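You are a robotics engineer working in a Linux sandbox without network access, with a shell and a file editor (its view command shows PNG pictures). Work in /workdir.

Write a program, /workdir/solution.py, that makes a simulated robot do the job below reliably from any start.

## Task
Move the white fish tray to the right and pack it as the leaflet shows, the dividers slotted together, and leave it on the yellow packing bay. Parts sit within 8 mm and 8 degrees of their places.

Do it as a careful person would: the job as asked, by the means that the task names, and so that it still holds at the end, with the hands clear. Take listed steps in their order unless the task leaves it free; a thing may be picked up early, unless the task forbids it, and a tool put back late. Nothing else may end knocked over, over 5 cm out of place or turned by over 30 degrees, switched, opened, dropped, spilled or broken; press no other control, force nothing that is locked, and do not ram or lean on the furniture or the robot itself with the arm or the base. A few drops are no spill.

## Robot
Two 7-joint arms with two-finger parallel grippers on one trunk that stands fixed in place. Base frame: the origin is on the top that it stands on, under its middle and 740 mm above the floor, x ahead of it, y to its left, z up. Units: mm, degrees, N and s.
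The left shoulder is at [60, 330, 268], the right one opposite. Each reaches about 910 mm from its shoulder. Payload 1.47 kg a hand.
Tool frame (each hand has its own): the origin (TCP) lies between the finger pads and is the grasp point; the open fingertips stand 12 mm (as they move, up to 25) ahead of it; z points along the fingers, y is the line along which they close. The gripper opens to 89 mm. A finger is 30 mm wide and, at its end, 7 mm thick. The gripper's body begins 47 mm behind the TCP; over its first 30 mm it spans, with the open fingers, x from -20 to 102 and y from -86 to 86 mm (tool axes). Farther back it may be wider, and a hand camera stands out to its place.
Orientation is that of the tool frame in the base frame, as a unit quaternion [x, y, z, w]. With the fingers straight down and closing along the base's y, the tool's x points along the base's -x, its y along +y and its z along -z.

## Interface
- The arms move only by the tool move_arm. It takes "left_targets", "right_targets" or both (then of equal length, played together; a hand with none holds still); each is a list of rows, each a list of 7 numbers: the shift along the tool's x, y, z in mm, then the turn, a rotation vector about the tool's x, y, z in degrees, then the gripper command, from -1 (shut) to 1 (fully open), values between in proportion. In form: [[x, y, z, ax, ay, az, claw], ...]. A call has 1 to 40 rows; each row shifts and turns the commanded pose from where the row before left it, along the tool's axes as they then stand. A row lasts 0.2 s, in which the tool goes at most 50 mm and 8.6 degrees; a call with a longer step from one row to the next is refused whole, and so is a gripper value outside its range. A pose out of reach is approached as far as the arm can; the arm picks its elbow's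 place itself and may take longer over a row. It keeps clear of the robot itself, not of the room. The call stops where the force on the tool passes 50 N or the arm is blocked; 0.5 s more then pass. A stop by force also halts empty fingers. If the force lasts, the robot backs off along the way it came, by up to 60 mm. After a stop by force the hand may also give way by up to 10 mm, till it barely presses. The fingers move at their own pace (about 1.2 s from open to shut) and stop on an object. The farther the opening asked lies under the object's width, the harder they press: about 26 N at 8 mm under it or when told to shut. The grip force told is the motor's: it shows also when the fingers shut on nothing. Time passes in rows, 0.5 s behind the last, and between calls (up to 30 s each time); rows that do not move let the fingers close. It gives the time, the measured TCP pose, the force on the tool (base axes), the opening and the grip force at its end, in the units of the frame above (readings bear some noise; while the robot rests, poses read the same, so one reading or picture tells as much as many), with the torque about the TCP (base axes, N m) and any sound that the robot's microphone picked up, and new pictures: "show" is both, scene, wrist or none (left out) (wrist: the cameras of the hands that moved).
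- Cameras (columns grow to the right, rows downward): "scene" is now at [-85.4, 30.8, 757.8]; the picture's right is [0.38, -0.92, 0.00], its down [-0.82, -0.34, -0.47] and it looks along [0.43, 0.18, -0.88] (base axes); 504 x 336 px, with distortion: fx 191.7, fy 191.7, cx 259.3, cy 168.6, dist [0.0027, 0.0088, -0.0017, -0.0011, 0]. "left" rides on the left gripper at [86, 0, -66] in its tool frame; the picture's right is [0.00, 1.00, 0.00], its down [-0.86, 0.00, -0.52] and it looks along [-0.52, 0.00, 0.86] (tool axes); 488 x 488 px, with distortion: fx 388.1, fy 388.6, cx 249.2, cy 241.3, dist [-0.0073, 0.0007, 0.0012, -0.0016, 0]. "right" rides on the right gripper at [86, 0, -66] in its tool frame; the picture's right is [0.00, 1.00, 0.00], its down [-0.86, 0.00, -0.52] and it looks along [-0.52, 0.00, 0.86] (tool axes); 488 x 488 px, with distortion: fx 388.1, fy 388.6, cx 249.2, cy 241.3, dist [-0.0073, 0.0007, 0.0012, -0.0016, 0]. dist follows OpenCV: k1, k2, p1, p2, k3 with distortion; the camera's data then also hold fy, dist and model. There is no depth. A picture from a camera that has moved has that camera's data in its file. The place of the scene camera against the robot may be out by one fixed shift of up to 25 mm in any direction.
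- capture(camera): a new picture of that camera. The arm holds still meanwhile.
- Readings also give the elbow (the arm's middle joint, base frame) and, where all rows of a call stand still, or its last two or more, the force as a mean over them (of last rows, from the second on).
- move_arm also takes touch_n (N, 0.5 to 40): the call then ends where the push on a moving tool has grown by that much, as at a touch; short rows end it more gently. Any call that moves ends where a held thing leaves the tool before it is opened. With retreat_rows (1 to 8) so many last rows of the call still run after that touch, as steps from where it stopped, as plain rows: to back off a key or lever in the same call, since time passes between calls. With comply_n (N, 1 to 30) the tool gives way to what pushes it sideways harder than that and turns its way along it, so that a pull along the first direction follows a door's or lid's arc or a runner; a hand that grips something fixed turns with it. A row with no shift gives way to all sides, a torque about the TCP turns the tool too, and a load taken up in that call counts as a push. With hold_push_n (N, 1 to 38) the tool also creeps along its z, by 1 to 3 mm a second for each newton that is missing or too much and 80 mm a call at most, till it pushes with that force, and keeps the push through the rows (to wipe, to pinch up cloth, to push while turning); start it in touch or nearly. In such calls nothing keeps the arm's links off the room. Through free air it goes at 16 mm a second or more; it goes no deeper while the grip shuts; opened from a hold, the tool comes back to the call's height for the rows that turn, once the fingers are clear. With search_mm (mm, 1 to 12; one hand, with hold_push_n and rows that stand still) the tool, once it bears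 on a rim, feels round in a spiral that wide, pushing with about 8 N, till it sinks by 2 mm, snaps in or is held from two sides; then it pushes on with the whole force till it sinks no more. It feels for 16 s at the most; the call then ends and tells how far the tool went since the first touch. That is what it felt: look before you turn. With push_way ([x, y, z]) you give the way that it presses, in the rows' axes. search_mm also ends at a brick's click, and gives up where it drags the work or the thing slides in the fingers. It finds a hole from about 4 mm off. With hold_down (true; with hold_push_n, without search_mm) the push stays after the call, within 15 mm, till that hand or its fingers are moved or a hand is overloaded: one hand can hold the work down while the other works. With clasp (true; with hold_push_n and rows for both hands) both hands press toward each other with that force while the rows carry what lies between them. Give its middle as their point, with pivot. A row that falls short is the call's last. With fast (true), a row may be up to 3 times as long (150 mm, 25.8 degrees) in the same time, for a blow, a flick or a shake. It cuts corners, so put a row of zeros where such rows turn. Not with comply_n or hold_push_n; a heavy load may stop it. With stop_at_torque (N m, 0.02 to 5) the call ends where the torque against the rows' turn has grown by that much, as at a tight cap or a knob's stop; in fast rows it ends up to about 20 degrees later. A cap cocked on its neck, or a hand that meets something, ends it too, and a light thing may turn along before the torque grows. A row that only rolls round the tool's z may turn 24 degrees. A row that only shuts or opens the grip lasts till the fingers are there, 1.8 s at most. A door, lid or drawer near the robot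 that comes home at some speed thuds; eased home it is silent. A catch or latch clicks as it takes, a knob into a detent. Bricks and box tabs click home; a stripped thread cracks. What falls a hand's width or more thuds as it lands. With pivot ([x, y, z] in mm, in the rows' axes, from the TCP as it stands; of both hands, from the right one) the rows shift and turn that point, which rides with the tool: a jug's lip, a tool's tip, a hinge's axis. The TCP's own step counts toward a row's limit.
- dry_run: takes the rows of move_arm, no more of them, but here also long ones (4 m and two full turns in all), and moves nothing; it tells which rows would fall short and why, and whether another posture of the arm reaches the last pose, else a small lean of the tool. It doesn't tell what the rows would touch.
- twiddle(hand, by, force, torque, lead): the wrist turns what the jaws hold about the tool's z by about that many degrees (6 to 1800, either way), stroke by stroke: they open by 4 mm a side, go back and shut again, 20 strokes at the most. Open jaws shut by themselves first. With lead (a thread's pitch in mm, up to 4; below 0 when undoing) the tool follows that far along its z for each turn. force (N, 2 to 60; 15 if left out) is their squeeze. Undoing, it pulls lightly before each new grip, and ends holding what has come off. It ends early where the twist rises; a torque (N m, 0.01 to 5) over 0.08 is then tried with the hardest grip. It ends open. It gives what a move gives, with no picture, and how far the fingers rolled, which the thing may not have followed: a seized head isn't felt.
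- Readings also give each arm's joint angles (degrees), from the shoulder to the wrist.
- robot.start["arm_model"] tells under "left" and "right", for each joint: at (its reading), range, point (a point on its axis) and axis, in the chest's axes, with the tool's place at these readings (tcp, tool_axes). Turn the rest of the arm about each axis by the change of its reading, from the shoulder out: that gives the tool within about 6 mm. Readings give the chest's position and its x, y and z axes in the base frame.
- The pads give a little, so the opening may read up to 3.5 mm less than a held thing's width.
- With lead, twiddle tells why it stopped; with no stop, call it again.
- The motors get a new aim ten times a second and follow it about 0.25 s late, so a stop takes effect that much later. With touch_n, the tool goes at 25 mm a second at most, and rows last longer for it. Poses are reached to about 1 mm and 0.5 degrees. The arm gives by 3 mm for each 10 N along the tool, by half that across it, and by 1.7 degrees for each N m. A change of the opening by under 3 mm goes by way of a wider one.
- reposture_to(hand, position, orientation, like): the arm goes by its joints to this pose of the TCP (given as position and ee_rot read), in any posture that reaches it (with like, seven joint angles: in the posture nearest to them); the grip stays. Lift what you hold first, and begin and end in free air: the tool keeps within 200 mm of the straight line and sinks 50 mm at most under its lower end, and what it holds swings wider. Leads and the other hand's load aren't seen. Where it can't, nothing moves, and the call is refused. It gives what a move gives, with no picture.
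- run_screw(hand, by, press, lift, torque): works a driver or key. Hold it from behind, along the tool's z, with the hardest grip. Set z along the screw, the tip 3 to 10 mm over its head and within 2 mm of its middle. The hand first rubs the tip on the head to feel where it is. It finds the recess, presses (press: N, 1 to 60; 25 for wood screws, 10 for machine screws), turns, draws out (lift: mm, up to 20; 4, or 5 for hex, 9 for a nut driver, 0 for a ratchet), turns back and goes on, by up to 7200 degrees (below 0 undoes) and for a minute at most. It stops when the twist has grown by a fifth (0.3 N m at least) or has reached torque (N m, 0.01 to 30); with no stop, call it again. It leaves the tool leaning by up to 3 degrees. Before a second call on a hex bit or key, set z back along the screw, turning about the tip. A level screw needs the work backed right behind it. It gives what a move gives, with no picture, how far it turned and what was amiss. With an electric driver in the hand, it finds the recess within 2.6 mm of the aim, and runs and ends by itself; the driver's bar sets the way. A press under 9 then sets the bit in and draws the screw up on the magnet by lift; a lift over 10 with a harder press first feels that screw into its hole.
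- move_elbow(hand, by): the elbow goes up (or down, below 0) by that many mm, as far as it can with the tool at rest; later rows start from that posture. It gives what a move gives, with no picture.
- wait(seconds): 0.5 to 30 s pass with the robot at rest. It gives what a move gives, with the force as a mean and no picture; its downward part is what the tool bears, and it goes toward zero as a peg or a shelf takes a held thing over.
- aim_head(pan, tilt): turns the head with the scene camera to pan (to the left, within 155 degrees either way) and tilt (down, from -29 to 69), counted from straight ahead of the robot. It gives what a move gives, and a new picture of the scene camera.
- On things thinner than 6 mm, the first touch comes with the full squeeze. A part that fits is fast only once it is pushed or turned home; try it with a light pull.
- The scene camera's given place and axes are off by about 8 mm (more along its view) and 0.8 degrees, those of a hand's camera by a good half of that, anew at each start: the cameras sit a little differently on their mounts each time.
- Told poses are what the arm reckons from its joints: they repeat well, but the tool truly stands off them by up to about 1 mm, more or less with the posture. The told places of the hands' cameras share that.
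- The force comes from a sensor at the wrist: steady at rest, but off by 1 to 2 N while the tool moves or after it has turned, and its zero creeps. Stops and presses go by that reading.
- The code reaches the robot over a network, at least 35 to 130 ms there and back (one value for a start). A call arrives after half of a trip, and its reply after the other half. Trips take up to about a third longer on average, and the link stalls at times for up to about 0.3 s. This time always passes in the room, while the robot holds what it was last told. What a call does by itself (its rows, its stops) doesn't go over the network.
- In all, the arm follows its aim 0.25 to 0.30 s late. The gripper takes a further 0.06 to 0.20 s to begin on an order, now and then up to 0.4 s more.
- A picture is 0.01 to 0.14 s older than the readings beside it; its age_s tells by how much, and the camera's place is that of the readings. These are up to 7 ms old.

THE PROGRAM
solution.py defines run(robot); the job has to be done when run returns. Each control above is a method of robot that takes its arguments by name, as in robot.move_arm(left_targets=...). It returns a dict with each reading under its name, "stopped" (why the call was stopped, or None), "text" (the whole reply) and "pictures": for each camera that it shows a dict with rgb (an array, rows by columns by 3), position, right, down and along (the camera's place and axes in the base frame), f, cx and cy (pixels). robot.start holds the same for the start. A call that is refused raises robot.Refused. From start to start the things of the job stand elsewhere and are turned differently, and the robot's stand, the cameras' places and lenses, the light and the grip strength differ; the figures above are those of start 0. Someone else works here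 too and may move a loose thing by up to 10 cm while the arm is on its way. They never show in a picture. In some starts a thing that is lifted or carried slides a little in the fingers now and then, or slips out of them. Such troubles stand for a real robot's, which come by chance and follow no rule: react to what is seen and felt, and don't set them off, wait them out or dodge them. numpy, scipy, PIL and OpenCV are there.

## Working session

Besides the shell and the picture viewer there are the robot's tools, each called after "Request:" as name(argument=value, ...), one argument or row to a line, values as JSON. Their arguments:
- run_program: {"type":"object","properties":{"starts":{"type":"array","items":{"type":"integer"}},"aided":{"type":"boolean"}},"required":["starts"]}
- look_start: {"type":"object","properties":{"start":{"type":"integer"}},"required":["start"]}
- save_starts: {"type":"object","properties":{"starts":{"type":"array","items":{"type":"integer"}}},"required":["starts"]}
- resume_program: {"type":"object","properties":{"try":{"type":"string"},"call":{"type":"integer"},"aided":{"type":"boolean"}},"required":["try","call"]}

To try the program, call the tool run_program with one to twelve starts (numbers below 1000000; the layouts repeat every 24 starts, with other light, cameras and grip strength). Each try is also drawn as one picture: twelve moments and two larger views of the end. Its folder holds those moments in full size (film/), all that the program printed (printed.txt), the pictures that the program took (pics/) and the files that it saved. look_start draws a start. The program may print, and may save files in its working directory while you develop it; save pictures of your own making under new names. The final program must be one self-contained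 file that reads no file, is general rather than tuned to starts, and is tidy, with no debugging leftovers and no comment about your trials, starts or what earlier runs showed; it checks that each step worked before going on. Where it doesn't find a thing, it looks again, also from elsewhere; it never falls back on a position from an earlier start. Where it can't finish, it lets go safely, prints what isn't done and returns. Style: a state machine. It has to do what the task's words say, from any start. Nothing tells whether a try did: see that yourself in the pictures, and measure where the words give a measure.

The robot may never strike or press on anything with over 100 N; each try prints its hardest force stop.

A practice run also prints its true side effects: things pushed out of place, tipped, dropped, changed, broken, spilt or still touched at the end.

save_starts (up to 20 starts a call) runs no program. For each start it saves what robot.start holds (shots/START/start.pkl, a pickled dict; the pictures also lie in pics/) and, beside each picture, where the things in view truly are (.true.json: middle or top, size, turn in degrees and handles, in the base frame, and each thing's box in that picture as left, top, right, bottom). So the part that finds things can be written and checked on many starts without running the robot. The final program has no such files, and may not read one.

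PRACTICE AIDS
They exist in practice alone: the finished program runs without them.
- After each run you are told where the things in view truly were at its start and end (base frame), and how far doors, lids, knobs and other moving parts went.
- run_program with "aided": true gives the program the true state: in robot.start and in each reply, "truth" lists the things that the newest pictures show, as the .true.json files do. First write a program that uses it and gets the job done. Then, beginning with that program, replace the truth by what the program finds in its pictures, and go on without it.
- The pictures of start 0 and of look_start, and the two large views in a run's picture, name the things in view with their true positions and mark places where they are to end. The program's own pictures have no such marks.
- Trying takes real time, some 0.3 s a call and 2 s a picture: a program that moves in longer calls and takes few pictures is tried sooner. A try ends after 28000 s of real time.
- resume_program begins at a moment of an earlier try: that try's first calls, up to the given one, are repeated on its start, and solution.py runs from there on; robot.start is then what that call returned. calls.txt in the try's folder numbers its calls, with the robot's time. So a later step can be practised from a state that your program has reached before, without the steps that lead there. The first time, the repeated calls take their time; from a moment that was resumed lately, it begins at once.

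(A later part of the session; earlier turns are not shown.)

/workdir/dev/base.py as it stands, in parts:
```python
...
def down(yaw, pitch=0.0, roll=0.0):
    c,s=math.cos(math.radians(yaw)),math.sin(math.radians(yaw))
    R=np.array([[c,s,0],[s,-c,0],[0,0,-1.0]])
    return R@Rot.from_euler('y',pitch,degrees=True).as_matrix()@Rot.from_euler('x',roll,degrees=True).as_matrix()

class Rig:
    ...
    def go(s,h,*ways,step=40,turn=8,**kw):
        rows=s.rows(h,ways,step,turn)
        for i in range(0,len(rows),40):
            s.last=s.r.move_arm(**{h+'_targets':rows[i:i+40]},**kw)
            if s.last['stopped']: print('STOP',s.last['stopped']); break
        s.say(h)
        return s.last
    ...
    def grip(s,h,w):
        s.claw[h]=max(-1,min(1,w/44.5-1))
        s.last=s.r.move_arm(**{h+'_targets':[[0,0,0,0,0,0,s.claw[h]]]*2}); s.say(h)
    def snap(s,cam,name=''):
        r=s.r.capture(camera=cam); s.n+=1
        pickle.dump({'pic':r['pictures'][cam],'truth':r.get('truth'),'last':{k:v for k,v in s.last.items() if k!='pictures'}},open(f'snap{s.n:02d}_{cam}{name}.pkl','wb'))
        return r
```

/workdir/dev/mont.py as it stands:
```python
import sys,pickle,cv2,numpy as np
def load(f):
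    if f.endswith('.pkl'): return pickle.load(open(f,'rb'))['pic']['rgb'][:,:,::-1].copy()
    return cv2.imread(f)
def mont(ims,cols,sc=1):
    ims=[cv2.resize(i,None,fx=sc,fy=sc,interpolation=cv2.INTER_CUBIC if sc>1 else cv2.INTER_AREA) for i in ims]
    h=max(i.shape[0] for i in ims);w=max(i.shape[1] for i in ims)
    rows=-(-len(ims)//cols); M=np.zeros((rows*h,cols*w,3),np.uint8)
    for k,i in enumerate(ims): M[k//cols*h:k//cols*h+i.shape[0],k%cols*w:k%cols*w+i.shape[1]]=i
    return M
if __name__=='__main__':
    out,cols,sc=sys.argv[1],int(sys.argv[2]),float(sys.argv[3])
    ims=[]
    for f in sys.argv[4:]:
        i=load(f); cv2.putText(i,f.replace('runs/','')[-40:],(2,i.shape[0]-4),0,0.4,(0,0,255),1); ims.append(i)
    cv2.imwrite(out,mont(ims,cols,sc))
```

```bash
cd /workdir && cat > dev/kin.py <<'E'
import pickle,numpy as np
from scipy.spatial.transform import Rotation as Rot
from scipy.optimize import least_squares
from base import down
M=pickle.load(open('/workdir/shots/0/start.pkl','rb'))['arm_model']
def fk(h,q,pts=False):
    m=M[h]; R=np.eye(3); t=np.zeros(3); P=[];A=[]
    for a,p,ax,qi in zip(m['at'],m['point'],m['axis'],q):
        p=np.array(p);ax=np.array(ax)/np.linalg.norm(ax)
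        P.append(R@p+t+[0,0,268]);A.append(R@ax)
        r=Rot.from_rotvec(ax*np.radians(qi-a)).as_matrix()
        t=t+R@(p-r@p); R=R@r
    out=(R@np.array(m['tcp'])+t+[0,0,268],R@np.array(m['tool_axes']).T)
    return out+(np.array(P),np.array(A)) if pts else out
def ik(h,p,R,q0=None):
    if q0 is None:
        az=np.degrees(np.arctan2(p[1]-(330 if h=='left' else -330),p[0]-60)); yaw=np.degrees(np.arctan2(R[1,0],R[0,0]))
        q0=[-az,-10,0,130,0,60,yaw-az] if h=='left' else [az,-10,0,130,0,60,az-yaw]
    def f(q):
        a,B=fk(h,q); return np.r_[a-p,300*Rot.from_matrix(B@R.T).as_rotvec(),0.05*q[2]]
    r=least_squares(f,q0); return r.x,r.cost
if __name__=='__main__':
    np.set_printoptions(precision=1,suppress=True)
    print(fk('left',[0]*7,True))
    for p in [(205,332,50),(205,332,150),(205,332,220),(205,218,50),(265,275,100),(265,275,220),(325,275,220),(162,620,30),(535,735,30)]:
        for yaw,pitch in [(0,0),(0,-15),(0,15),(90,0)]:
            q,c=ik('left',np.array(p,float),down(yaw,pitch)); print(p,yaw,pitch,q,round(c,1))
E
cd dev && python3 kin.py; cd ..; python3 -c "
import pickle,cv2,numpy as np
im=pickle.load(open('runs/004_start1/snap04_left.pkl','rb'))['pic']['rgb'][:,:,::-1]
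src=(np.float32([[1215,1406],[979,1406],[991,1101],[1219,1107]])-[830,830]+.5)/1.7-.5
H=cv2.getPerspectiveTransform(np.float32(src),np.float32([[0,0],[800,0],[800,1040],[0,1040]]))
cv2.imwrite('pics/a.png',cv2.warpPerspective(im,H,(800,1040),flags=cv2.INTER_CUBIC))
"
```

```text
(array([ -41.1,  330.1, 1150.2]), array([[-1.,  0., -0.],
       [-0., -1., -0.],
       [-0., -0.,  1.]]), array([[  60. ,  330. ,  268. ],
       [  60. ,  330. ,  268. ],
       [  60. ,  330. ,  561. ],
       [ 112.5,  330. ,  561. ],
       [  35. ,  330. ,  903.5],
       [  35. ,  330. ,  903.5],
       [ -41.1,  330. , 1000.4]]), array([[ 0.,  0., -1.],
       [ 0.,  1.,  0.],
       [-0., -0., -1.],
       [ 0.,  1.,  0.],
       [-0.,  0., -1.],
       [ 0.,  1.,  0.],
       [ 0.,  0., -1.]]))
(205, 332, 50) 0 0 [  -0.8 -171.9   -0.   212.2    0.   139.7   -0.7] 0.0
(205, 332, 50) 0 -15 [ -0.6 -36.8  -0.  179.6  -0.2  52.2  -0.4] 0.0
(205, 332, 50) 0 15 [  82.1  150.1  -69.8  182.3  -42.7 -150.5  104.8] 6.1
(205, 332, 50) 90 0 [  -0.8 -172.    -0.   212.2    0.   139.8   89.2] 0.0
(205, 332, 150) 0 0 [ -0.8 -80.9  -0.  178.7   0.   82.2  -0.7] 0.0
(205, 332, 150) 0 -15 [ -0.5 -54.5   0.  169.2  -0.1  80.3  -0.5] 0.0
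(205, 332, 150) 0 15 [  -1.4 -119.9   -0.   187.7    0.4   97.2   -1.3] 0.0
(205, 332, 150) 90 0 [ -0.8 -80.8  -0.  178.6   0.   82.2  89.2] 0.0
(205, 332, 220) 0 0 [ -0.8 -76.7  -0.  166.2   0.   90.4  -0.7] 0.0
(205, 332, 220) 0 -15 [ -0.5 -56.6  -0.  158.6  -0.1  93.1  -0.5] 0.0
(205, 332, 220) 0 15 [  -1.4 -100.7    0.   173.9    0.3   91.9   -1.3] 0.0
(205, 332, 220) 90 0 [ -0.8 -76.6   0.  166.2   0.   90.4  89.2] 0.0
(205, 218, 50) 0 0 [ 37.7 -45.    0.  185.6  -0.   39.4  37.7] 0.0
(205, 218, 50) 0 -15 [ 30.5 -27.1  -0.  174.4  10.5  46.2  22.4] 0.0
(205, 218, 50) 0 15 [ 48.3 -71.9  -0.  196.6 -15.5  46.3  58.2] 0.0
(205, 218, 50) 90 0 [ 37.7 -44.9   0.  185.6  -0.   39.3 127.7] 0.0
(265, 275, 100) 0 0 [ 15.  -46.3   0.  176.5  -0.   49.9  15.1] 0.0
(265, 275, 100) 0 -15 [ 12.1 -28.2   0.  164.4   3.6  58.6   9.8] 0.0
(265, 275, 100) 0 15 [ 19.2 -71.8  -0.  189.3  -6.5  48.5  22.9] 0.0
(265, 275, 100) 90 0 [ 15.  -46.3  -0.  176.4  -0.   49.8 105. ] 0.0
(265, 275, 220) 0 0 [ 15.  -56.4   0.  160.3   0.   76.1  15.1] 0.0
(265, 275, 220) 0 -15 [ 11.7 -39.7  -0.  150.5   3.   83.9  11. ] 0.0
(265, 275, 220) 0 15 [ 20.4 -75.4  -0.  170.4  -5.5  71.   21.6] 0.0
(265, 275, 220) 90 0 [ 15.  -56.3  -0.  160.3   0.   76.1 105. ] 0.0
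(325, 275, 220) 0 0 [ 11.7 -40.8   0.  153.    0.   67.9  11.8] 0.0
(325, 275, 220) 0 -15 [  9.6 -26.3  -0.  141.6   2.5  79.5   8.8] 0.0
(325, 275, 220) 0 15 [ 14.4 -56.3   0.  164.7  -4.4  57.1  16.4] 0.0
(325, 275, 220) 90 0 [ 11.7 -40.8  -0.  153.    0.   67.9 101.7] 0.0
(162, 620, 30) 0 0 [-70.6  -4.5   0.  162.2  -0.   22.3 -70.6] 0.0
(162, 620, 30) 0 -15 [-64.8  -0.6   0.  155.9 -24.9  33.8 -42.9] 0.0
(162, 620, 30) 0 15 [ -73.6   -4.6    0.   162.7   40.3   22.6 -111.1] 0.0
(162, 620, 30) 90 0 [-70.6  -4.5  -0.  162.1  -0.   22.3  19.4] 0.0
(535, 735, 30) 0 0 [-40.5  43.4  -0.   87.9  -0.   48.7 -40.4] 0.0
(535, 735, 30) 0 -15 [-37.3  53.9   0.   67.8  -9.6  70.7 -33.1] 0.0
(535, 735, 30) 0 15 [-42.4  38.   -0.  101.1  19.7  31.2 -58.4] 0.0
(535, 735, 30) 90 0 [-40.4  43.5  -0.   87.8  -0.   48.7  49.6] 0.0
```

View /workdir/pics/a.png

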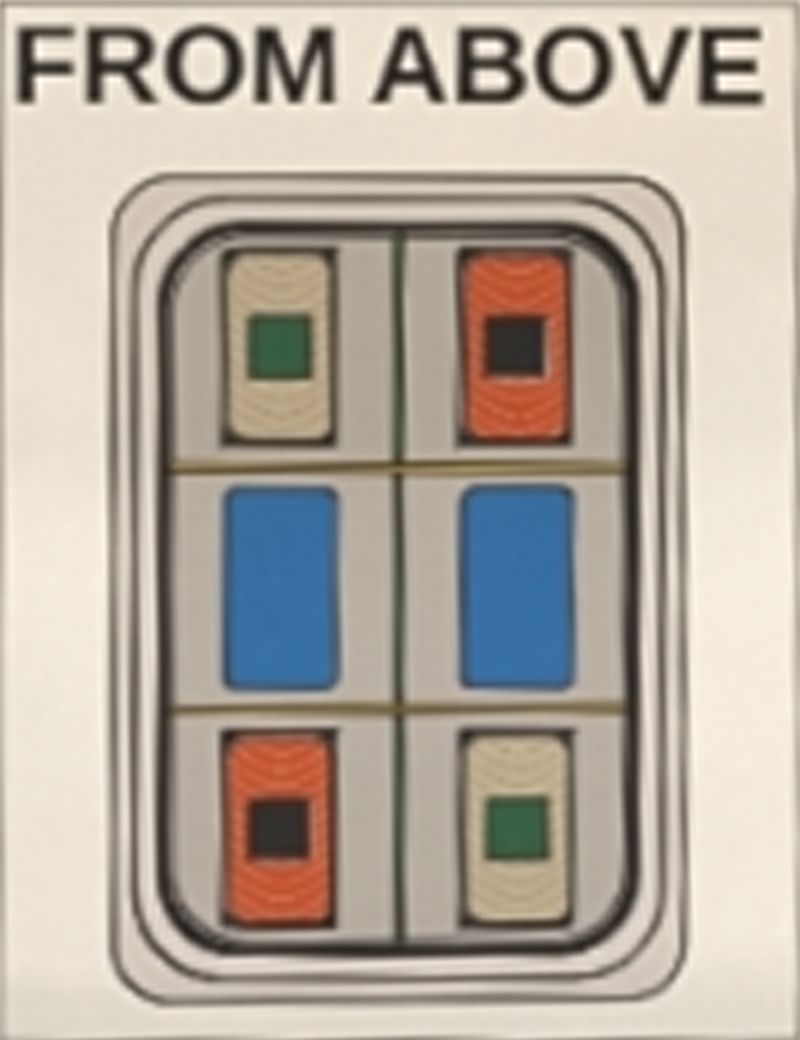

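```bash
cd /workdir && cat dev/base.py > solution.py; cat >> solution.py <<'E'
def run(robot):
    g=Rig(robot)
    g.go('left',([350,600,380],down(100)),([450,300,250],down(90)))
    g.go('right',([450,-100,330],down(90)),([450,-100,330],down(0)),([450,0,330],down(-90)),([450,160,330],down(-90,-59)))
    for w in (89,56,0):
        g.grip('left',w); g.snap('right',f'_w{w}')
    g.go('left',([410,330,250],down(0)))
    g.snap('right','_side')
    g.snap('left','_shut')
    g.go('right',([450,0,330],down(-90)),([288,-43,200],down(16)))
    g.grip('right',0)
    g.go('right',([288,-43,70],None))
    g.go('right',([288,-43,20],None),step=2,touch_n=4)
    print(g.last['text'])
    g.go('right',([288,-43,200],None),([400,-330,200],None),([400,-330,50],None))
    g.go('right',([400,-330,10],None),step=2,touch_n=4)
    g.go('right',([400,-330,250],None))
    g.grip('left',89)
    g.go('left',([393,400,200],down(-90)),([393,430,130],down(-90,-35)))
    g.snap('left','_slot')
    g.go('left',([393,400,200],down(-90)),([335,505,200],down(0)))
    g.grip('left',24)
    g.go('left',([335,505,76],down(0)))
    g.snap('left','_pre')
    g.grip('left',0)
    g.go('left',([335,505,220],down(0)),step=20)
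    g.snap('left','_held')
    g.go('left',([450,300,250],down(90)))
    g.go('right',([450,0,330],down(-90)),([450,160,300],down(-90,-59)))
    g.grip('right',89)
    g.snap('right','_short')
E
```

```text
(no output)
```

Request:
run_program(
  starts=[1],
  aided=true,
)

```text
start 1: the program ran to its end; ended at 74 s after 33 calls; force stops 0; side effects: ft short0 is still touched; picture: runs/005_start1/film.png
truly, at the start (base frame, mm): yellow packing bay top [315.0, 275.0, 0.0], turned 90.0 degrees; white fish tray middle [288.0, -43.0, 55.0], turned -164.0 degrees; long divider middle [335.0, 471.0, 41.0], turned -180.0 degrees; short divider middle [335.0, 505.0, 41.0], turned -180.0 degrees; short divider middle [335.0, 539.0, 41.0], turned -180.0 degrees; salmon portion middle [451.0, 602.0, 15.0], turned 175.0 degrees; cod portion middle [337.0, 719.0, 15.0], turned 175.0 degrees; small ice pack middle [461.0, 693.0, 12.0], turned 174.0 degrees; salmon portion middle [189.0, 593.0, 15.0], turned -169.0 degrees; cod portion middle [317.0, 635.0, 15.0], turned 177.0 degrees; small ice pack middle [212.0, 726.0, 12.0], turned -175.0 degrees; leaflet middle [1.0, 631.0, 133.0], turned 88.0 degrees
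truly, at the end (base frame, mm): yellow packing bay top [315.0, 275.0, 0.0], turned 90.0 degrees; white fish tray middle [288.0, -43.0, 55.0], turned -164.0 degrees; long divider middle [335.0, 471.0, 41.0], turned -180.0 degrees; short divider middle [451.0, 302.0, 215.0], turned -90.0 degrees; short divider middle [335.0, 539.0, 41.0], turned -180.0 degrees; salmon portion middle [451.0, 602.0, 15.0], turned 175.0 degrees; cod portion middle [337.0, 719.0, 15.0], turned 175.0 degrees; small ice pack middle [461.0, 693.0, 12.0], turned 174.0 degrees; salmon portion middle [189.0, 593.0, 15.0], turned -169.0 degrees; cod portion middle [317.0, 635.0, 15.0], turned 177.0 degrees; small ice pack middle [212.0, 726.0, 12.0], turned -175.0 degrees
68.0]
chest axes: [[1.0, 0.0, 0.0], [0.0, 1.0, 0.0], [0.0, 0.0, 1.0]]
head pan, tilt: [21.5, 63.9]
stopped in row 16 (right hand): the force on the tool changed by as much as was asked; the commanded pose now lies on the row's line, as far along as the tool got
right 39.5 [399.3, -330.2, 50.1] [-179.7   -0.    16. ] F [0.0, 0.3, 0.2] T [-0.03, -0.01, 0.01] w 0.0 18.3 j [21.3, -3.7, -21.9, 155.5, -2.2, 28.0, -14.7] 
STOP stopped in row 16 (right hand): the force on the tool changed by as much as was asked; the commanded pose now lies on the row's line, as far along as the tool got
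right 43.2 [399.6, -329.3, 24.2] [-179.7   -0.    16. ] F [0.3, 0.1, 0.4] T [0.01, 0.03, 0.0] w 0.0 18.4 j [21.8, 2.2, -21.3, 155.8, 3.1, 22.2, -18.4] 
right 45.1 [399.6, -330.0, 249.4] [-179.7   -0.3   16. ] F [0.1, -0.2, -0.4] T [0.03, 0.03, -0.01] w 0.0 17.7 j [18.5, -27.6, -16.1, 138.5, -7.6, 68.2, -9.0] 
left 47.3 [410.9, 330.3, 250.1] [ 1.8e+02  1.0e-01 -3.0e-01] F [-7.5, -8.2, -1.1] T [1.27, -1.15, -0.04] w 88.8 0.0 j [-26.5, -26.2, 23.0, 136.4, 10.7, 68.4, -10.1] 
left 51.3 [392.8, 429.4, 129.1] [179.9  34.8 -90. ] F [-5.6, -3.9, 0.8] T [0.43, -0.7, -0.52] w 88.8 0.0 j [-24.6, -14.0, 25.6, 152.4, -40.2, 48.3, -60.3] 
left 55.5 [335.6, 505.6, 200.7] [-179.7   -0.2   -0.2] F [-7.5, -8.6, -1.1] T [1.32, -1.15, -0.05] w 88.8 0.1 j [-38.4, -27.1, 5.5, 147.3, 2.8, 59.2, -35.0] 
left 57.5 [335.3, 505.6, 200.8] [-1.799e+02 -3.000e-01  1.000e-01] F [-7.5, -8.5, -1.0] T [1.32, -1.16, -0.03] w 24.4 0.0 j [-38.3, -27.1, 5.3, 147.3, 2.9, 59.4, -35.1] 
left 58.9 [334.4, 505.0, 76.1] [1.8e+02 0.0e+00 1.0e-01] F [-7.7, -8.2, -1.2] T [1.27, -1.18, -0.05] w 24.4 0.0 j [-37.8, -11.0, 5.5, 157.4, 1.9, 33.6, -33.9] 
left 60.6 [334.2, 504.9, 76.0] [-1.8e+02 -1.0e-01 -5.0e-01] F [-7.3, -7.8, -1.2] T [1.23, -1.13, -0.04] w 4.0 25.9 j [-37.7, -11.1, 5.4, 157.6, 1.9, 33.4, -34.4] 
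left 62.9 [335.3, 504.5, 220.1] [180.    0.2   0. ] F [-8.0, -7.9, -1.2] T [1.23, -1.23, -0.05] w 4.0 26.0 j [-38.5, -27.9, 5.6, 144.4, 2.8, 63.5, -34.8] 
left 66.0 [451.6, 300.7, 249.6] [-1.798e+02  1.000e-01  9.030e+01] F [-5.5, -5.7, -0.6] T [0.88, -0.85, -0.04] w 4.0 25.9 j [-47.3, -22.8, 45.4, 128.7, 17.3, 68.8, 79.7] 
right 71.0 [452.6, 160.0, 299.3] [-179.8   58.7  -90. ] F [0.2, 0.3, 0.1] T [0.03, 0.01, -0.07] w 0.0 17.8 j [19.5, 9.1, 24.5, 112.7, 73.3, 37.3, 78.7] 
right 73.5 [451.8, 160.2, 298.7] [179.9  59.  -90.1] F [0.0, 0.1, -0.4] T [0.07, 0.0, -0.09] w 88.8 0.0 j [19.4, 9.1, 24.5, 112.8, 73.9, 37.5, 78.2]
```

```bash
cd /workdir && grep -E '^(left|right) |STOP' runs/005_start1/printed.txt | head -12 | cut -c1-220; python3 dev/mont.py pics/a.png 3 1.25 runs/005_start1/snap*
```

```text
left 4.8 [450.1, 299.9, 250.4] [179.9  -0.2  90.2] F [-5.9, -5.8, -0.9] T [0.9, -0.9, -0.03] w 88.8 0.1 j [-45.2, -22.9, 43.9, 129.1, 16.6, 68.5, 80.4] 
right 14.8 [449.9, 159.8, 329.8] [-180.    58.7  -89.8] F [0.8, 0.0, 0.9] T [-0.08, 0.12, 0.13] w 88.8 0.0 j [24.0, 6.5, 19.0, 111.2, 70.5, 40.2, 83.6] 
left 15.8 [450.1, 300.4, 250.6] [179.9  -0.2  90.3] F [-5.4, -6.1, -0.6] T [0.95, -0.83, -0.03] w 88.8 0.1 j [-45.2, -22.9, 43.8, 129.1, 16.6, 68.5, 80.3] 
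left 17.6 [450.1, 300.2, 250.7] [179.9  -0.2  90.3] F [-5.2, -6.2, -0.6] T [0.96, -0.8, -0.03] w 56.1 0.2 j [-45.2, -22.9, 43.8, 129.1, 16.6, 68.5, 80.3] 
left 19.5 [450.1, 300.2, 250.6] [179.9  -0.2  90.3] F [-5.6, -6.0, -0.3] T [0.93, -0.86, -0.03] w 0.0 22.7 j [-45.2, -22.9, 43.8, 129.2, 16.6, 68.5, 80.3] 
left 22.7 [410.8, 330.5, 250.3] [180.    0.   -0.5] F [-7.6, -8.5, -1.4] T [1.32, -1.16, -0.04] w 0.0 22.5 j [-26.5, -26.2, 22.9, 136.4, 10.7, 68.4, -10.3] 
right 28.1 [287.0, -41.9, 199.3] [-179.7   -0.    16. ] F [1.1, -0.1, 0.3] T [0.05, 0.2, 0.1] w 88.8 0.1 j [39.0, -18.6, 11.9, 140.4, 4.7, 57.6, 31.7] 
right 30.3 [287.2, -41.7, 198.7] [-179.7   -0.    16. ] F [0.8, -0.4, 0.5] T [0.06, 0.18, 0.1] w 0.0 18.1 j [38.9, -18.5, 12.0, 140.4, 4.7, 57.5, 31.8] 
right 31.8 [288.3, -42.8, 70.2] [-179.7   -0.    16. ] F [0.8, -0.3, 0.5] T [0.06, 0.18, 0.09] w 0.0 18.4 j [37.5, -2.5, 14.1, 149.7, 1.6, 32.7, 34.2] 
STOP stopped in row 16 (right hand): the force on the tool changed by as much as was asked; the commanded pose now lies on the row's line, as far along as the tool got
right 35.5 [288.2, -43.6, 44.9] [-179.7   -0.    16. ] F [0.0, -0.3, 1.0] T [-0.03, 0.04, 0.0] w 0.0 18.1 j [37.2, 2.0, 14.0, 150.5, -0.5, 27.4, 35.7] 
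right joints allow a turn about the tool's z of: [140.0, -210.0]
```

View /workdir/pics/a.png

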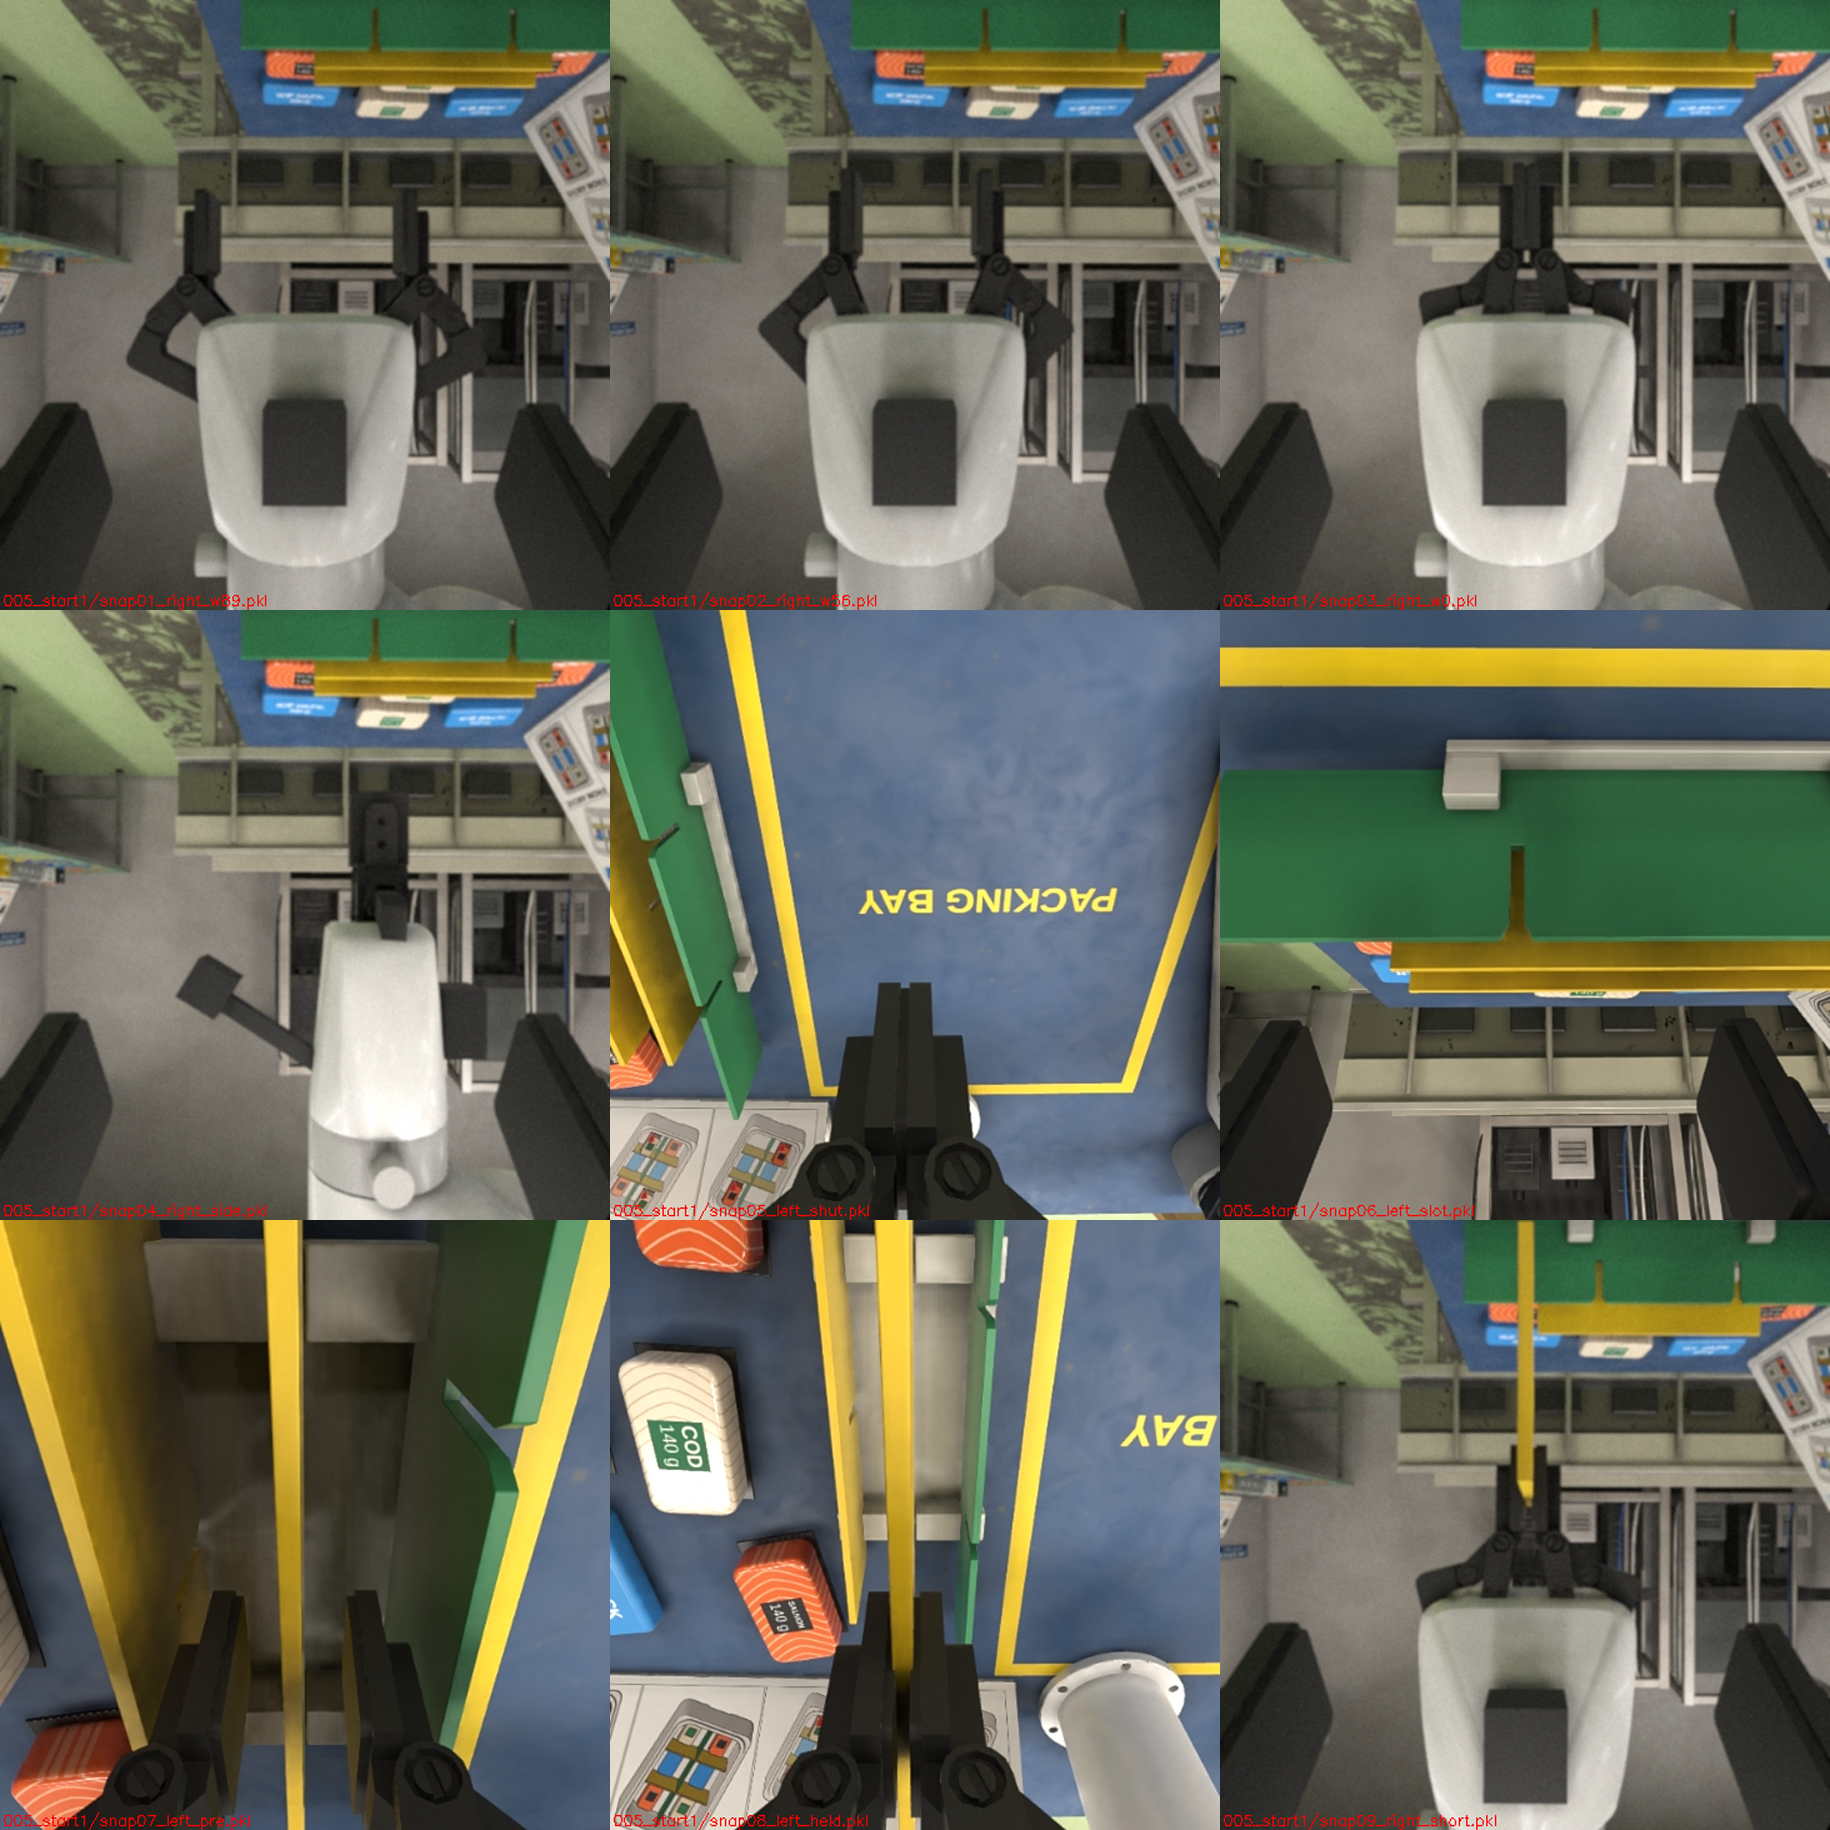

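```bash
cd /workdir && cat > dev/cam.py <<'E'
import numpy as np,cv2,pickle
from scipy.spatial.transform import Rotation as Rot
def proj(p,X):
    d=np.asarray(X,float)-p['position']; z=d@p['along']; x=d@p['right']/z; y=d@p['down']/z
    k1,k2,p1,p2,k3=p['dist']; r=x*x+y*y; k=1+k1*r+k2*r*r
    return np.stack([p['f']*(x*k+2*p1*x*y+p2*(r+2*x*x))+p['cx'],p['fy']*(y*k+p1*(r+2*y*y)+2*p2*x*y)+p['cy']],-1)
def rect(p,o,u,v,ur,vr,sc=4,grid=10,gain=1):
    U,V=np.meshgrid(np.arange(ur[0],ur[1],1/sc),np.arange(vr[0],vr[1],1/sc))
    X=np.array(o)+U[...,None]*np.array(u)+V[...,None]*np.array(v)
    m=proj(p,X).astype(np.float32)
    im=cv2.remap(p['rgb'][:,:,::-1],m[...,0],m[...,1],cv2.INTER_CUBIC)
    im=np.clip(im*float(gain),0,255).astype(np.uint8); ov=im.copy()
    if grid:
        for a in range(-1000,1000,grid):
            c=(0,0,255) if a%(5*grid)==0 else (255,255,0)
            cv2.line(ov,(int((a-ur[0])*sc),0),(int((a-ur[0])*sc),9999),c,1); cv2.line(ov,(0,int((a-vr[0])*sc)),(9999,int((a-vr[0])*sc)),c,1)
        im=cv2.addWeighted(im,.7,ov,.3,0)
        for a in range(-1000,1000,5*grid):
            cv2.putText(im,str(a),(int((a-ur[0])*sc),12),0,.45,(0,0,255),1); cv2.putText(im,str(a),(0,int((a-vr[0])*sc)),0,.45,(0,0,255),1)
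    return im
E
cd dev; python3 -c "
from cam import *
from mont import mont
import glob
ims=[]
for n,ax in (('02',1),('04',0),('03',1)):
    d=pickle.load(open(glob.glob('../runs/005_start1/snap'+n+'*')[0],'rb'))
    R=Rot.from_quat(d['last']['left_ee_rot']).as_matrix()
    ims.append(rect(d['pic'],d['last']['left_position'],R[:,ax],R[:,2],(-90,110),(-130,40),gain=1.8))
d=pickle.load(open(glob.glob('../runs/005_start1/snap06*')[0],'rb'))
ims.append(rect(d['pic'],(335,469,76),(1,0,0),(0,0,-1),(10,110),(-10,75),8,grid=2))
cv2.imwrite('../pics/a.png',mont(ims,2))
"
```

```text
(no output)
```

View /workdir/pics/a.png

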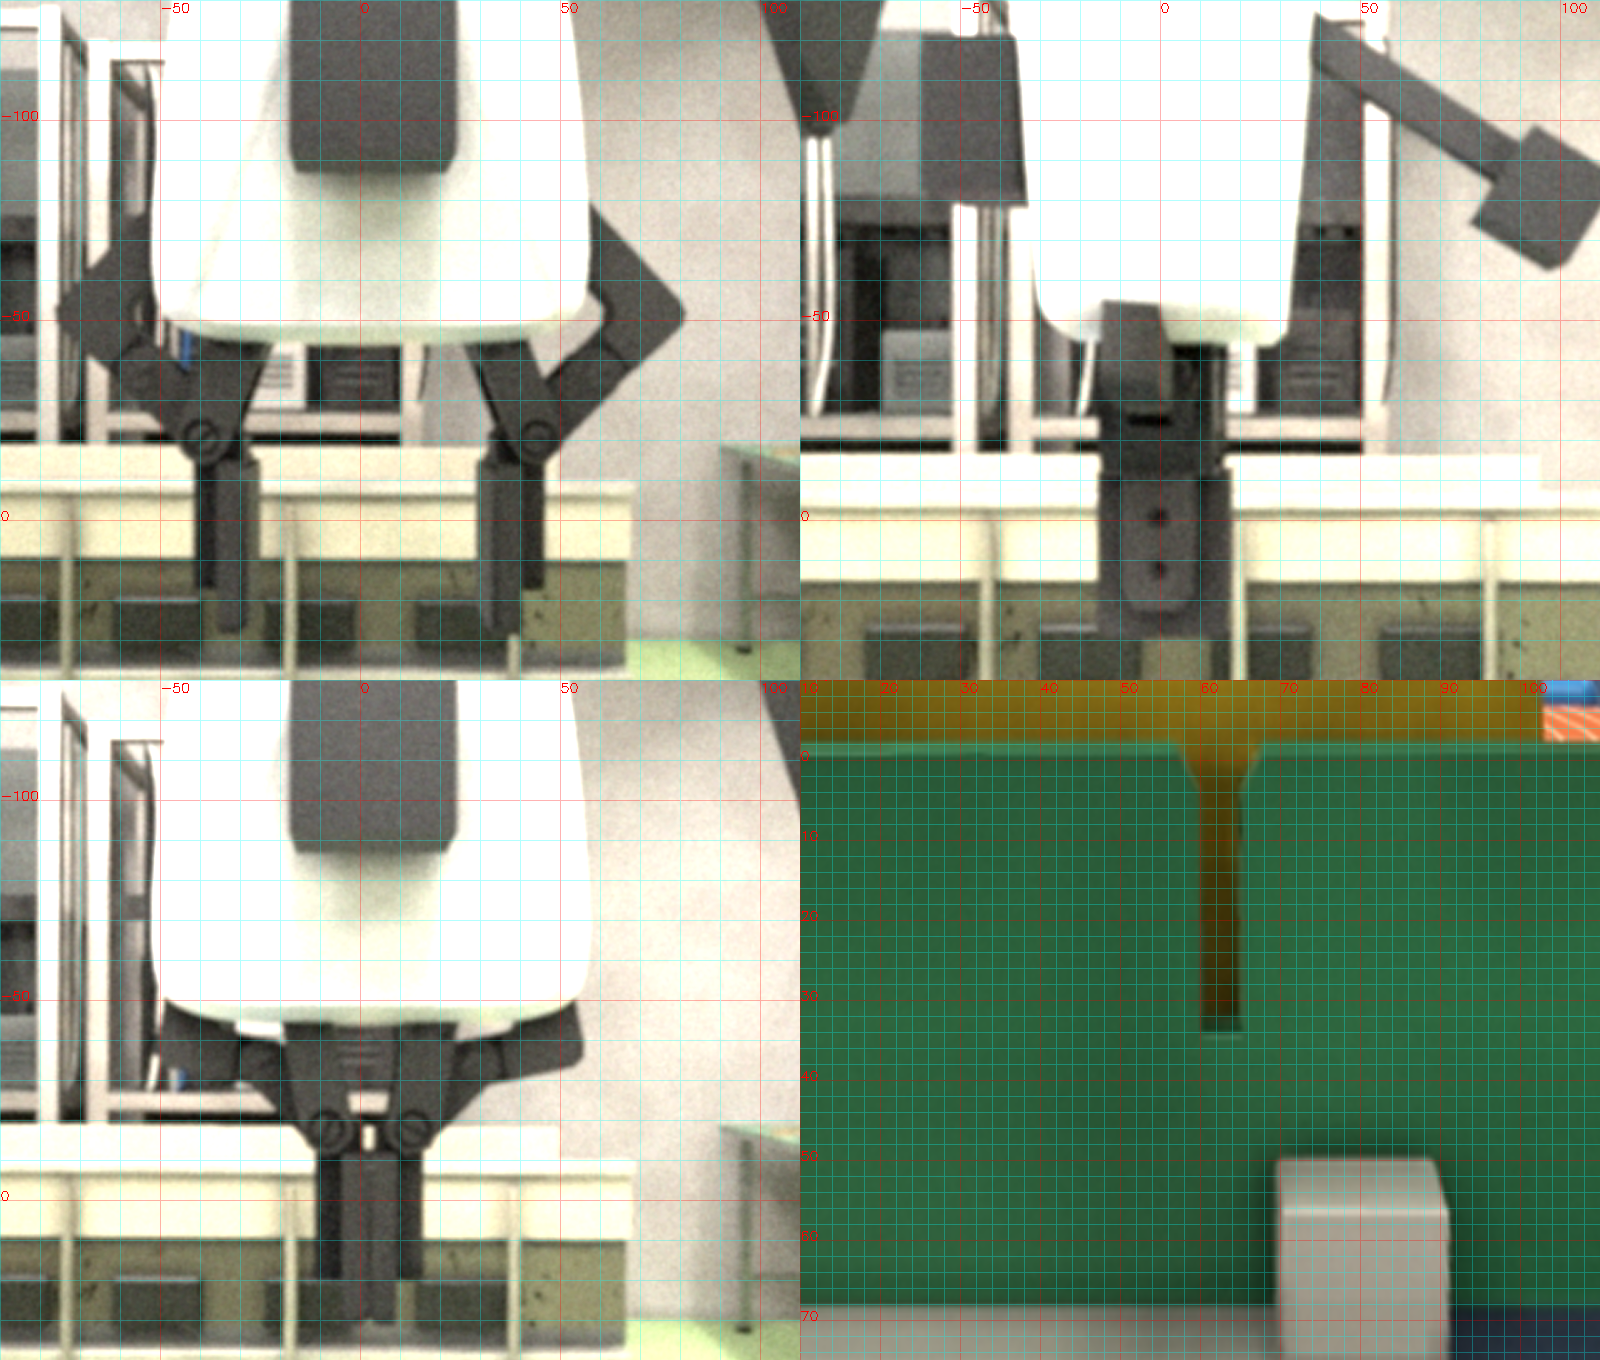

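```bash
cd /workdir && cat > dev/base2.py <<'E'
import math, pickle
import numpy as np, cv2
from scipy.spatial.transform import Rotation as Rot
FLIP=np.diag([1.,-1,-1])
def att(yaw,pitch=0,roll=0):
    return Rot.from_euler('ZXY',[yaw,roll,-pitch],degrees=True).as_matrix()@FLIP
def angles(R):
    y,r,p=Rot.from_matrix(R@FLIP).as_euler('ZXY',degrees=True)
    return np.array([y+360 if y<-170 else y,-p,r])
def fold(a): return (a+90)%180-90
def rz(a): return Rot.from_euler('z',a,degrees=True).as_matrix()
def tip(w): return 12+math.sqrt(55**2-(w/2-9)**2)-42.04
class World:
    def __init__(s,robot): s.r=robot; s.last=robot.start; s.n=0; s.truth=robot.start.get('truth')
    def snap(s,cam,name=''):
        r=s.r.capture(camera=cam); s.n+=1; s.truth=r.get('truth')
        pickle.dump({'pic':r['pictures'][cam],'truth':r.get('truth'),'last':{k:v for k,v in s.last.items() if k!='pictures'}},open(f'snap{s.n:03d}_{cam}_{name}.pkl','wb'))
    def find(s,name,near=(0,0,0)):
        c=[t for t in s.truth if name in t['name']]
        t=min(c,key=lambda t:np.linalg.norm(np.array(t.get('centre',t.get('top')))-near))
        print('   truth',name,t.get('centre',t.get('top')),t['yaw'],t.get('tilt'))
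        return np.array(t.get('centre',t.get('top'))),fold(t['yaw'])
class Arm:
    def __init__(s,w,h): s.w=w; s.h=h; s.claw=1.0; s.p,s.R=s.meas()
    def meas(s): return np.array(s.w.last[s.h+'_position'],float),Rot.from_quat(s.w.last[s.h+'_ee_rot']).as_matrix()
    def rows(s,ways,step=40,turn=7.5):
        p,R=s.p,s.R; out=[]; a=angles(R)
        for q,b in ways:
            q=p if q is None else np.array(q,float); b=a if b is None else np.r_[b,0,0][:3]
            n=max(1,math.ceil(np.linalg.norm(q-p)/step),math.ceil(np.linalg.norm(b-a)/turn)); p0=p
            for i in range(1,n+1):
                p1=p0+(q-p0)*i/n; R1=att(*(a+(b-a)*i/n))
                out.append(([*map(float,R.T@(p1-p)),*map(float,Rot.from_matrix(R.T@R1).as_rotvec(degrees=True)),s.claw],p1,R1)); p,R=p1,R1
            a=b
        return out
    def go(s,*ways,step=40,turn=7.5,**kw):
        rows=s.rows(ways,step,turn)
        for i in range(0,len(rows),40):
            part=rows[i:i+40]
            s.w.last=s.w.r.move_arm(**{s.h+'_targets':[r[0] for r in part]},**kw)
            s.p,s.R=part[-1][1:]
            if s.w.last['stopped']:
                print('STOP',s.w.last['stopped']); s.p,s.R=s.meas(); break
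        s.say(); return s.w.last['stopped']
    def dry(s,*ways):
        r=s.w.r.dry_run(**{s.h+'_targets':[r[0] for r in s.rows(ways)]}); print('DRY',ways,{k:v for k,v in r.items() if k not in('truth','text')})
    def posture(s,p,a,like):
        R=att(*a); s.w.last=s.w.r.reposture_to(hand=s.h,position=list(map(float,p)),orientation=Rot.from_matrix(R).as_quat().tolist(),like=like)
        s.p,s.R=np.array(p,float),R; s.say()
    def say(s):
        l=s.w.last;h=s.h;p,R=s.meas()
        extra={k:v for k,v in l.items() if not k.startswith(('left','right','chest','head','text','truth','pictures','clock','stopped'))}
        print(h,l['clock'],np.round(s.p,1),np.round(angles(s.R),1),'err',np.round(p-s.p,1),np.round(angles(R)-angles(s.R),1),'F',l[h+'_wrist_force'],'w',l[h+'_gripper_width'],l[h+'_grip_force'],'j',np.round(l[h+'_joint angles']),extra or '')
    def grip(s,w):
        s.claw=max(-1,min(1,w/44.45-1))
        s.w.last=s.w.r.move_arm(**{s.h+'_targets':[[0,0,0,0,0,0,s.claw]]*2}); s.say()
    def view(s,target,dist,a):
        R=att(*a); c=np.array(target,float)-dist*(R@[-0.517,0,0.856])
        return (c-R@[86,0,-66],a)
np.set_printoptions(suppress=True,linewidth=200)
E
cat > dev/proto.py <<'E'
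def run(robot):
    w=World(robot); L=Arm(w,'left'); R=Arm(w,'right'); Z=np.array([0,0,1.])
    bay,_=w.find('bay'); tray,ty=w.find('tray')
    L.go(([*L.p[:2],400],None),([380,620,380],(90,)),([380,620,360],(0,31)))
    w.snap('left','parts')
    R.go(([*R.p[:2],380],None))
    R.posture([420,-200,380],(0,),[20,-15,0,110,0,85,20])
    w.snap('scene')
    for d,a in [(480,(0,25)),(400,(80,0)),(400,(-80,0)),]:
        L.go(L.view(bay,d,a)); w.snap('left','bay')
    L.go(L.view(bay+[190,120,0],290,(0,0))); w.snap('left','bay')
    L.go(([380,620,360],(0,0)))
    w.snap('left','leaflet')
    R.go(R.view(tray,460,(0,25))); w.snap('right','tray')
    for d,a in [(480,(0,20)),(420,(80,10)),(420,(-70,5)),]:
        R.go(R.view(bay,d,a)); w.snap('right','bay')
    R.go(R.view(tray,440,(0,15))); w.snap('right','tray')
    tray,ty=w.find('tray')
    g=tray*[1,1,0]+rz(ty)@[0,-125,96]
    R.go((g+70*Z,(ty,))); w.snap('right','traypre')
    tray,ty=w.find('tray');g=tray*[1,1,0]+rz(ty)@[0,-125,96]
    R.go((g+70*Z,(ty,)),(g,None),step=20); R.grip(0)
    R.go((g+12*Z,None),step=5); w.snap('right','trayheld'); w.find('tray')
    goal=np.array([max(bay[0],326),bay[1],0]); e=goal+[0,-125,96]
    R.go(([e[0]+15,g[1],108],None),([e[0]+15,(g[1]+e[1])/2,108],(0,)),(e+[15,0,12],None),step=15,turn=3)
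    R.go((e+[0,0,12],None),step=5,touch_n=6)
    R.go((e,None),step=3,touch_n=6)
    R.grip(70); R.go((e+100*Z,None)); R.claw=1
    R.go(R.view(goal,500,(0,25))); w.snap('right','trayon'); w.find('tray')
    R.go(([420,-200,380],(0,)))
    L.go(L.view(goal,520,(0,25))); w.snap('left','trayon'); tray,ty=w.find('tray'); tray[2]=0
    for name,off,yaw in [('long',0,0),('short',58.4,90),('short',-58.4,90)]:
        c,y=w.find(name,bay+[0,250,0])
        L.go(L.view(c,330,(0,15))); w.snap('left',name+'_over')
        c,y=w.find(name,c)
        L.claw=-0.4
        L.go((c+85*Z,(y,))); w.snap('left',name+'_pre')
        c,y=w.find(name,c)
        L.go((c+85*Z,(y,)),(c+35*Z,None),step=15); L.grip(0)
        L.go(([*c[:2],215],None),step=20); w.snap('left',name+'_held'); w.find(name,L.p)
        e=tray+rz(ty)@[off,0,0]
        if name=='short': e=lc*[1,1,0]+rz(ly)@[off,0,0]; ty2=ly
        else: ty2=ty
        L.go((e+215*Z,(ty2+yaw,)),(e+190*Z,None),step=25); w.snap('left',name+'_above'); c,y=w.find(name,L.p)
        L.go((e+135*Z,None),step=5,touch_n=4); w.snap('left',name+'_near')
        L.go((e+86*Z,None),step=3,touch_n=4)
        L.grip(24); L.go((e+200*Z,None),step=20); L.claw=1
        L.go(L.view(tray,420,(0,15))); w.snap('left',name+'_done'); w.find(name,e); lc,ly=w.find('long',e)
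    for name,H,cx,cy in [('ice',24,0,-1),('ice',24,0,1),('salmon',30,1,-1),('salmon',30,-1,1),('cod',30,1,1),('cod',30,-1,-1)]:
        L.claw=1
        L.go(([380,620,360],(0,31))); w.snap('left','parts')
        c,y=w.find(name,bay+[-100*cx,450,0])
        pitch=-15 if cx<0 else 0
        g=np.array([*c[:2],H-13+tip(54)])
        L.claw=0.7
        L.go((g+70*Z,(y,pitch))); w.snap('left',name+'_pre')
        c,y=w.find(name,c); g[:2]=c[:2]
        g[:2]-=(att(y,pitch)@[0,0,15])[:2]
        L.go((g+70*Z,(y,pitch)),(g,None),step=15); L.grip(0)
        L.go(([*g[:2],180],None),step=25); w.find(name,L.p)
        e=tray+rz(ty)@[116.7*cx,54*cy,0]; e[:2]-=(att(ty,pitch)@[0,0,15])[:2]
        L.go((e+180*Z,(ty,pitch)),(e+155*Z,None),step=25); w.snap('left',name+'_above'); w.find(name,L.p)
        L.go((e+(g[2]+20)*Z,None),step=4,touch_n=3)
        w.find(name,L.p)
        L.go((L.p+4*Z,None))
        L.grip(w.last['left_gripper_width']+7); w.snap('left',name+'_released'); w.find(name,L.p)
        L.go((e+200*Z,None),step=20)
    L.claw=1
    L.go(L.view(tray,500,(0,25))); w.snap('left','end')
E
cat dev/base2.py dev/proto.py > solution.py
```

```text
(no output)
```

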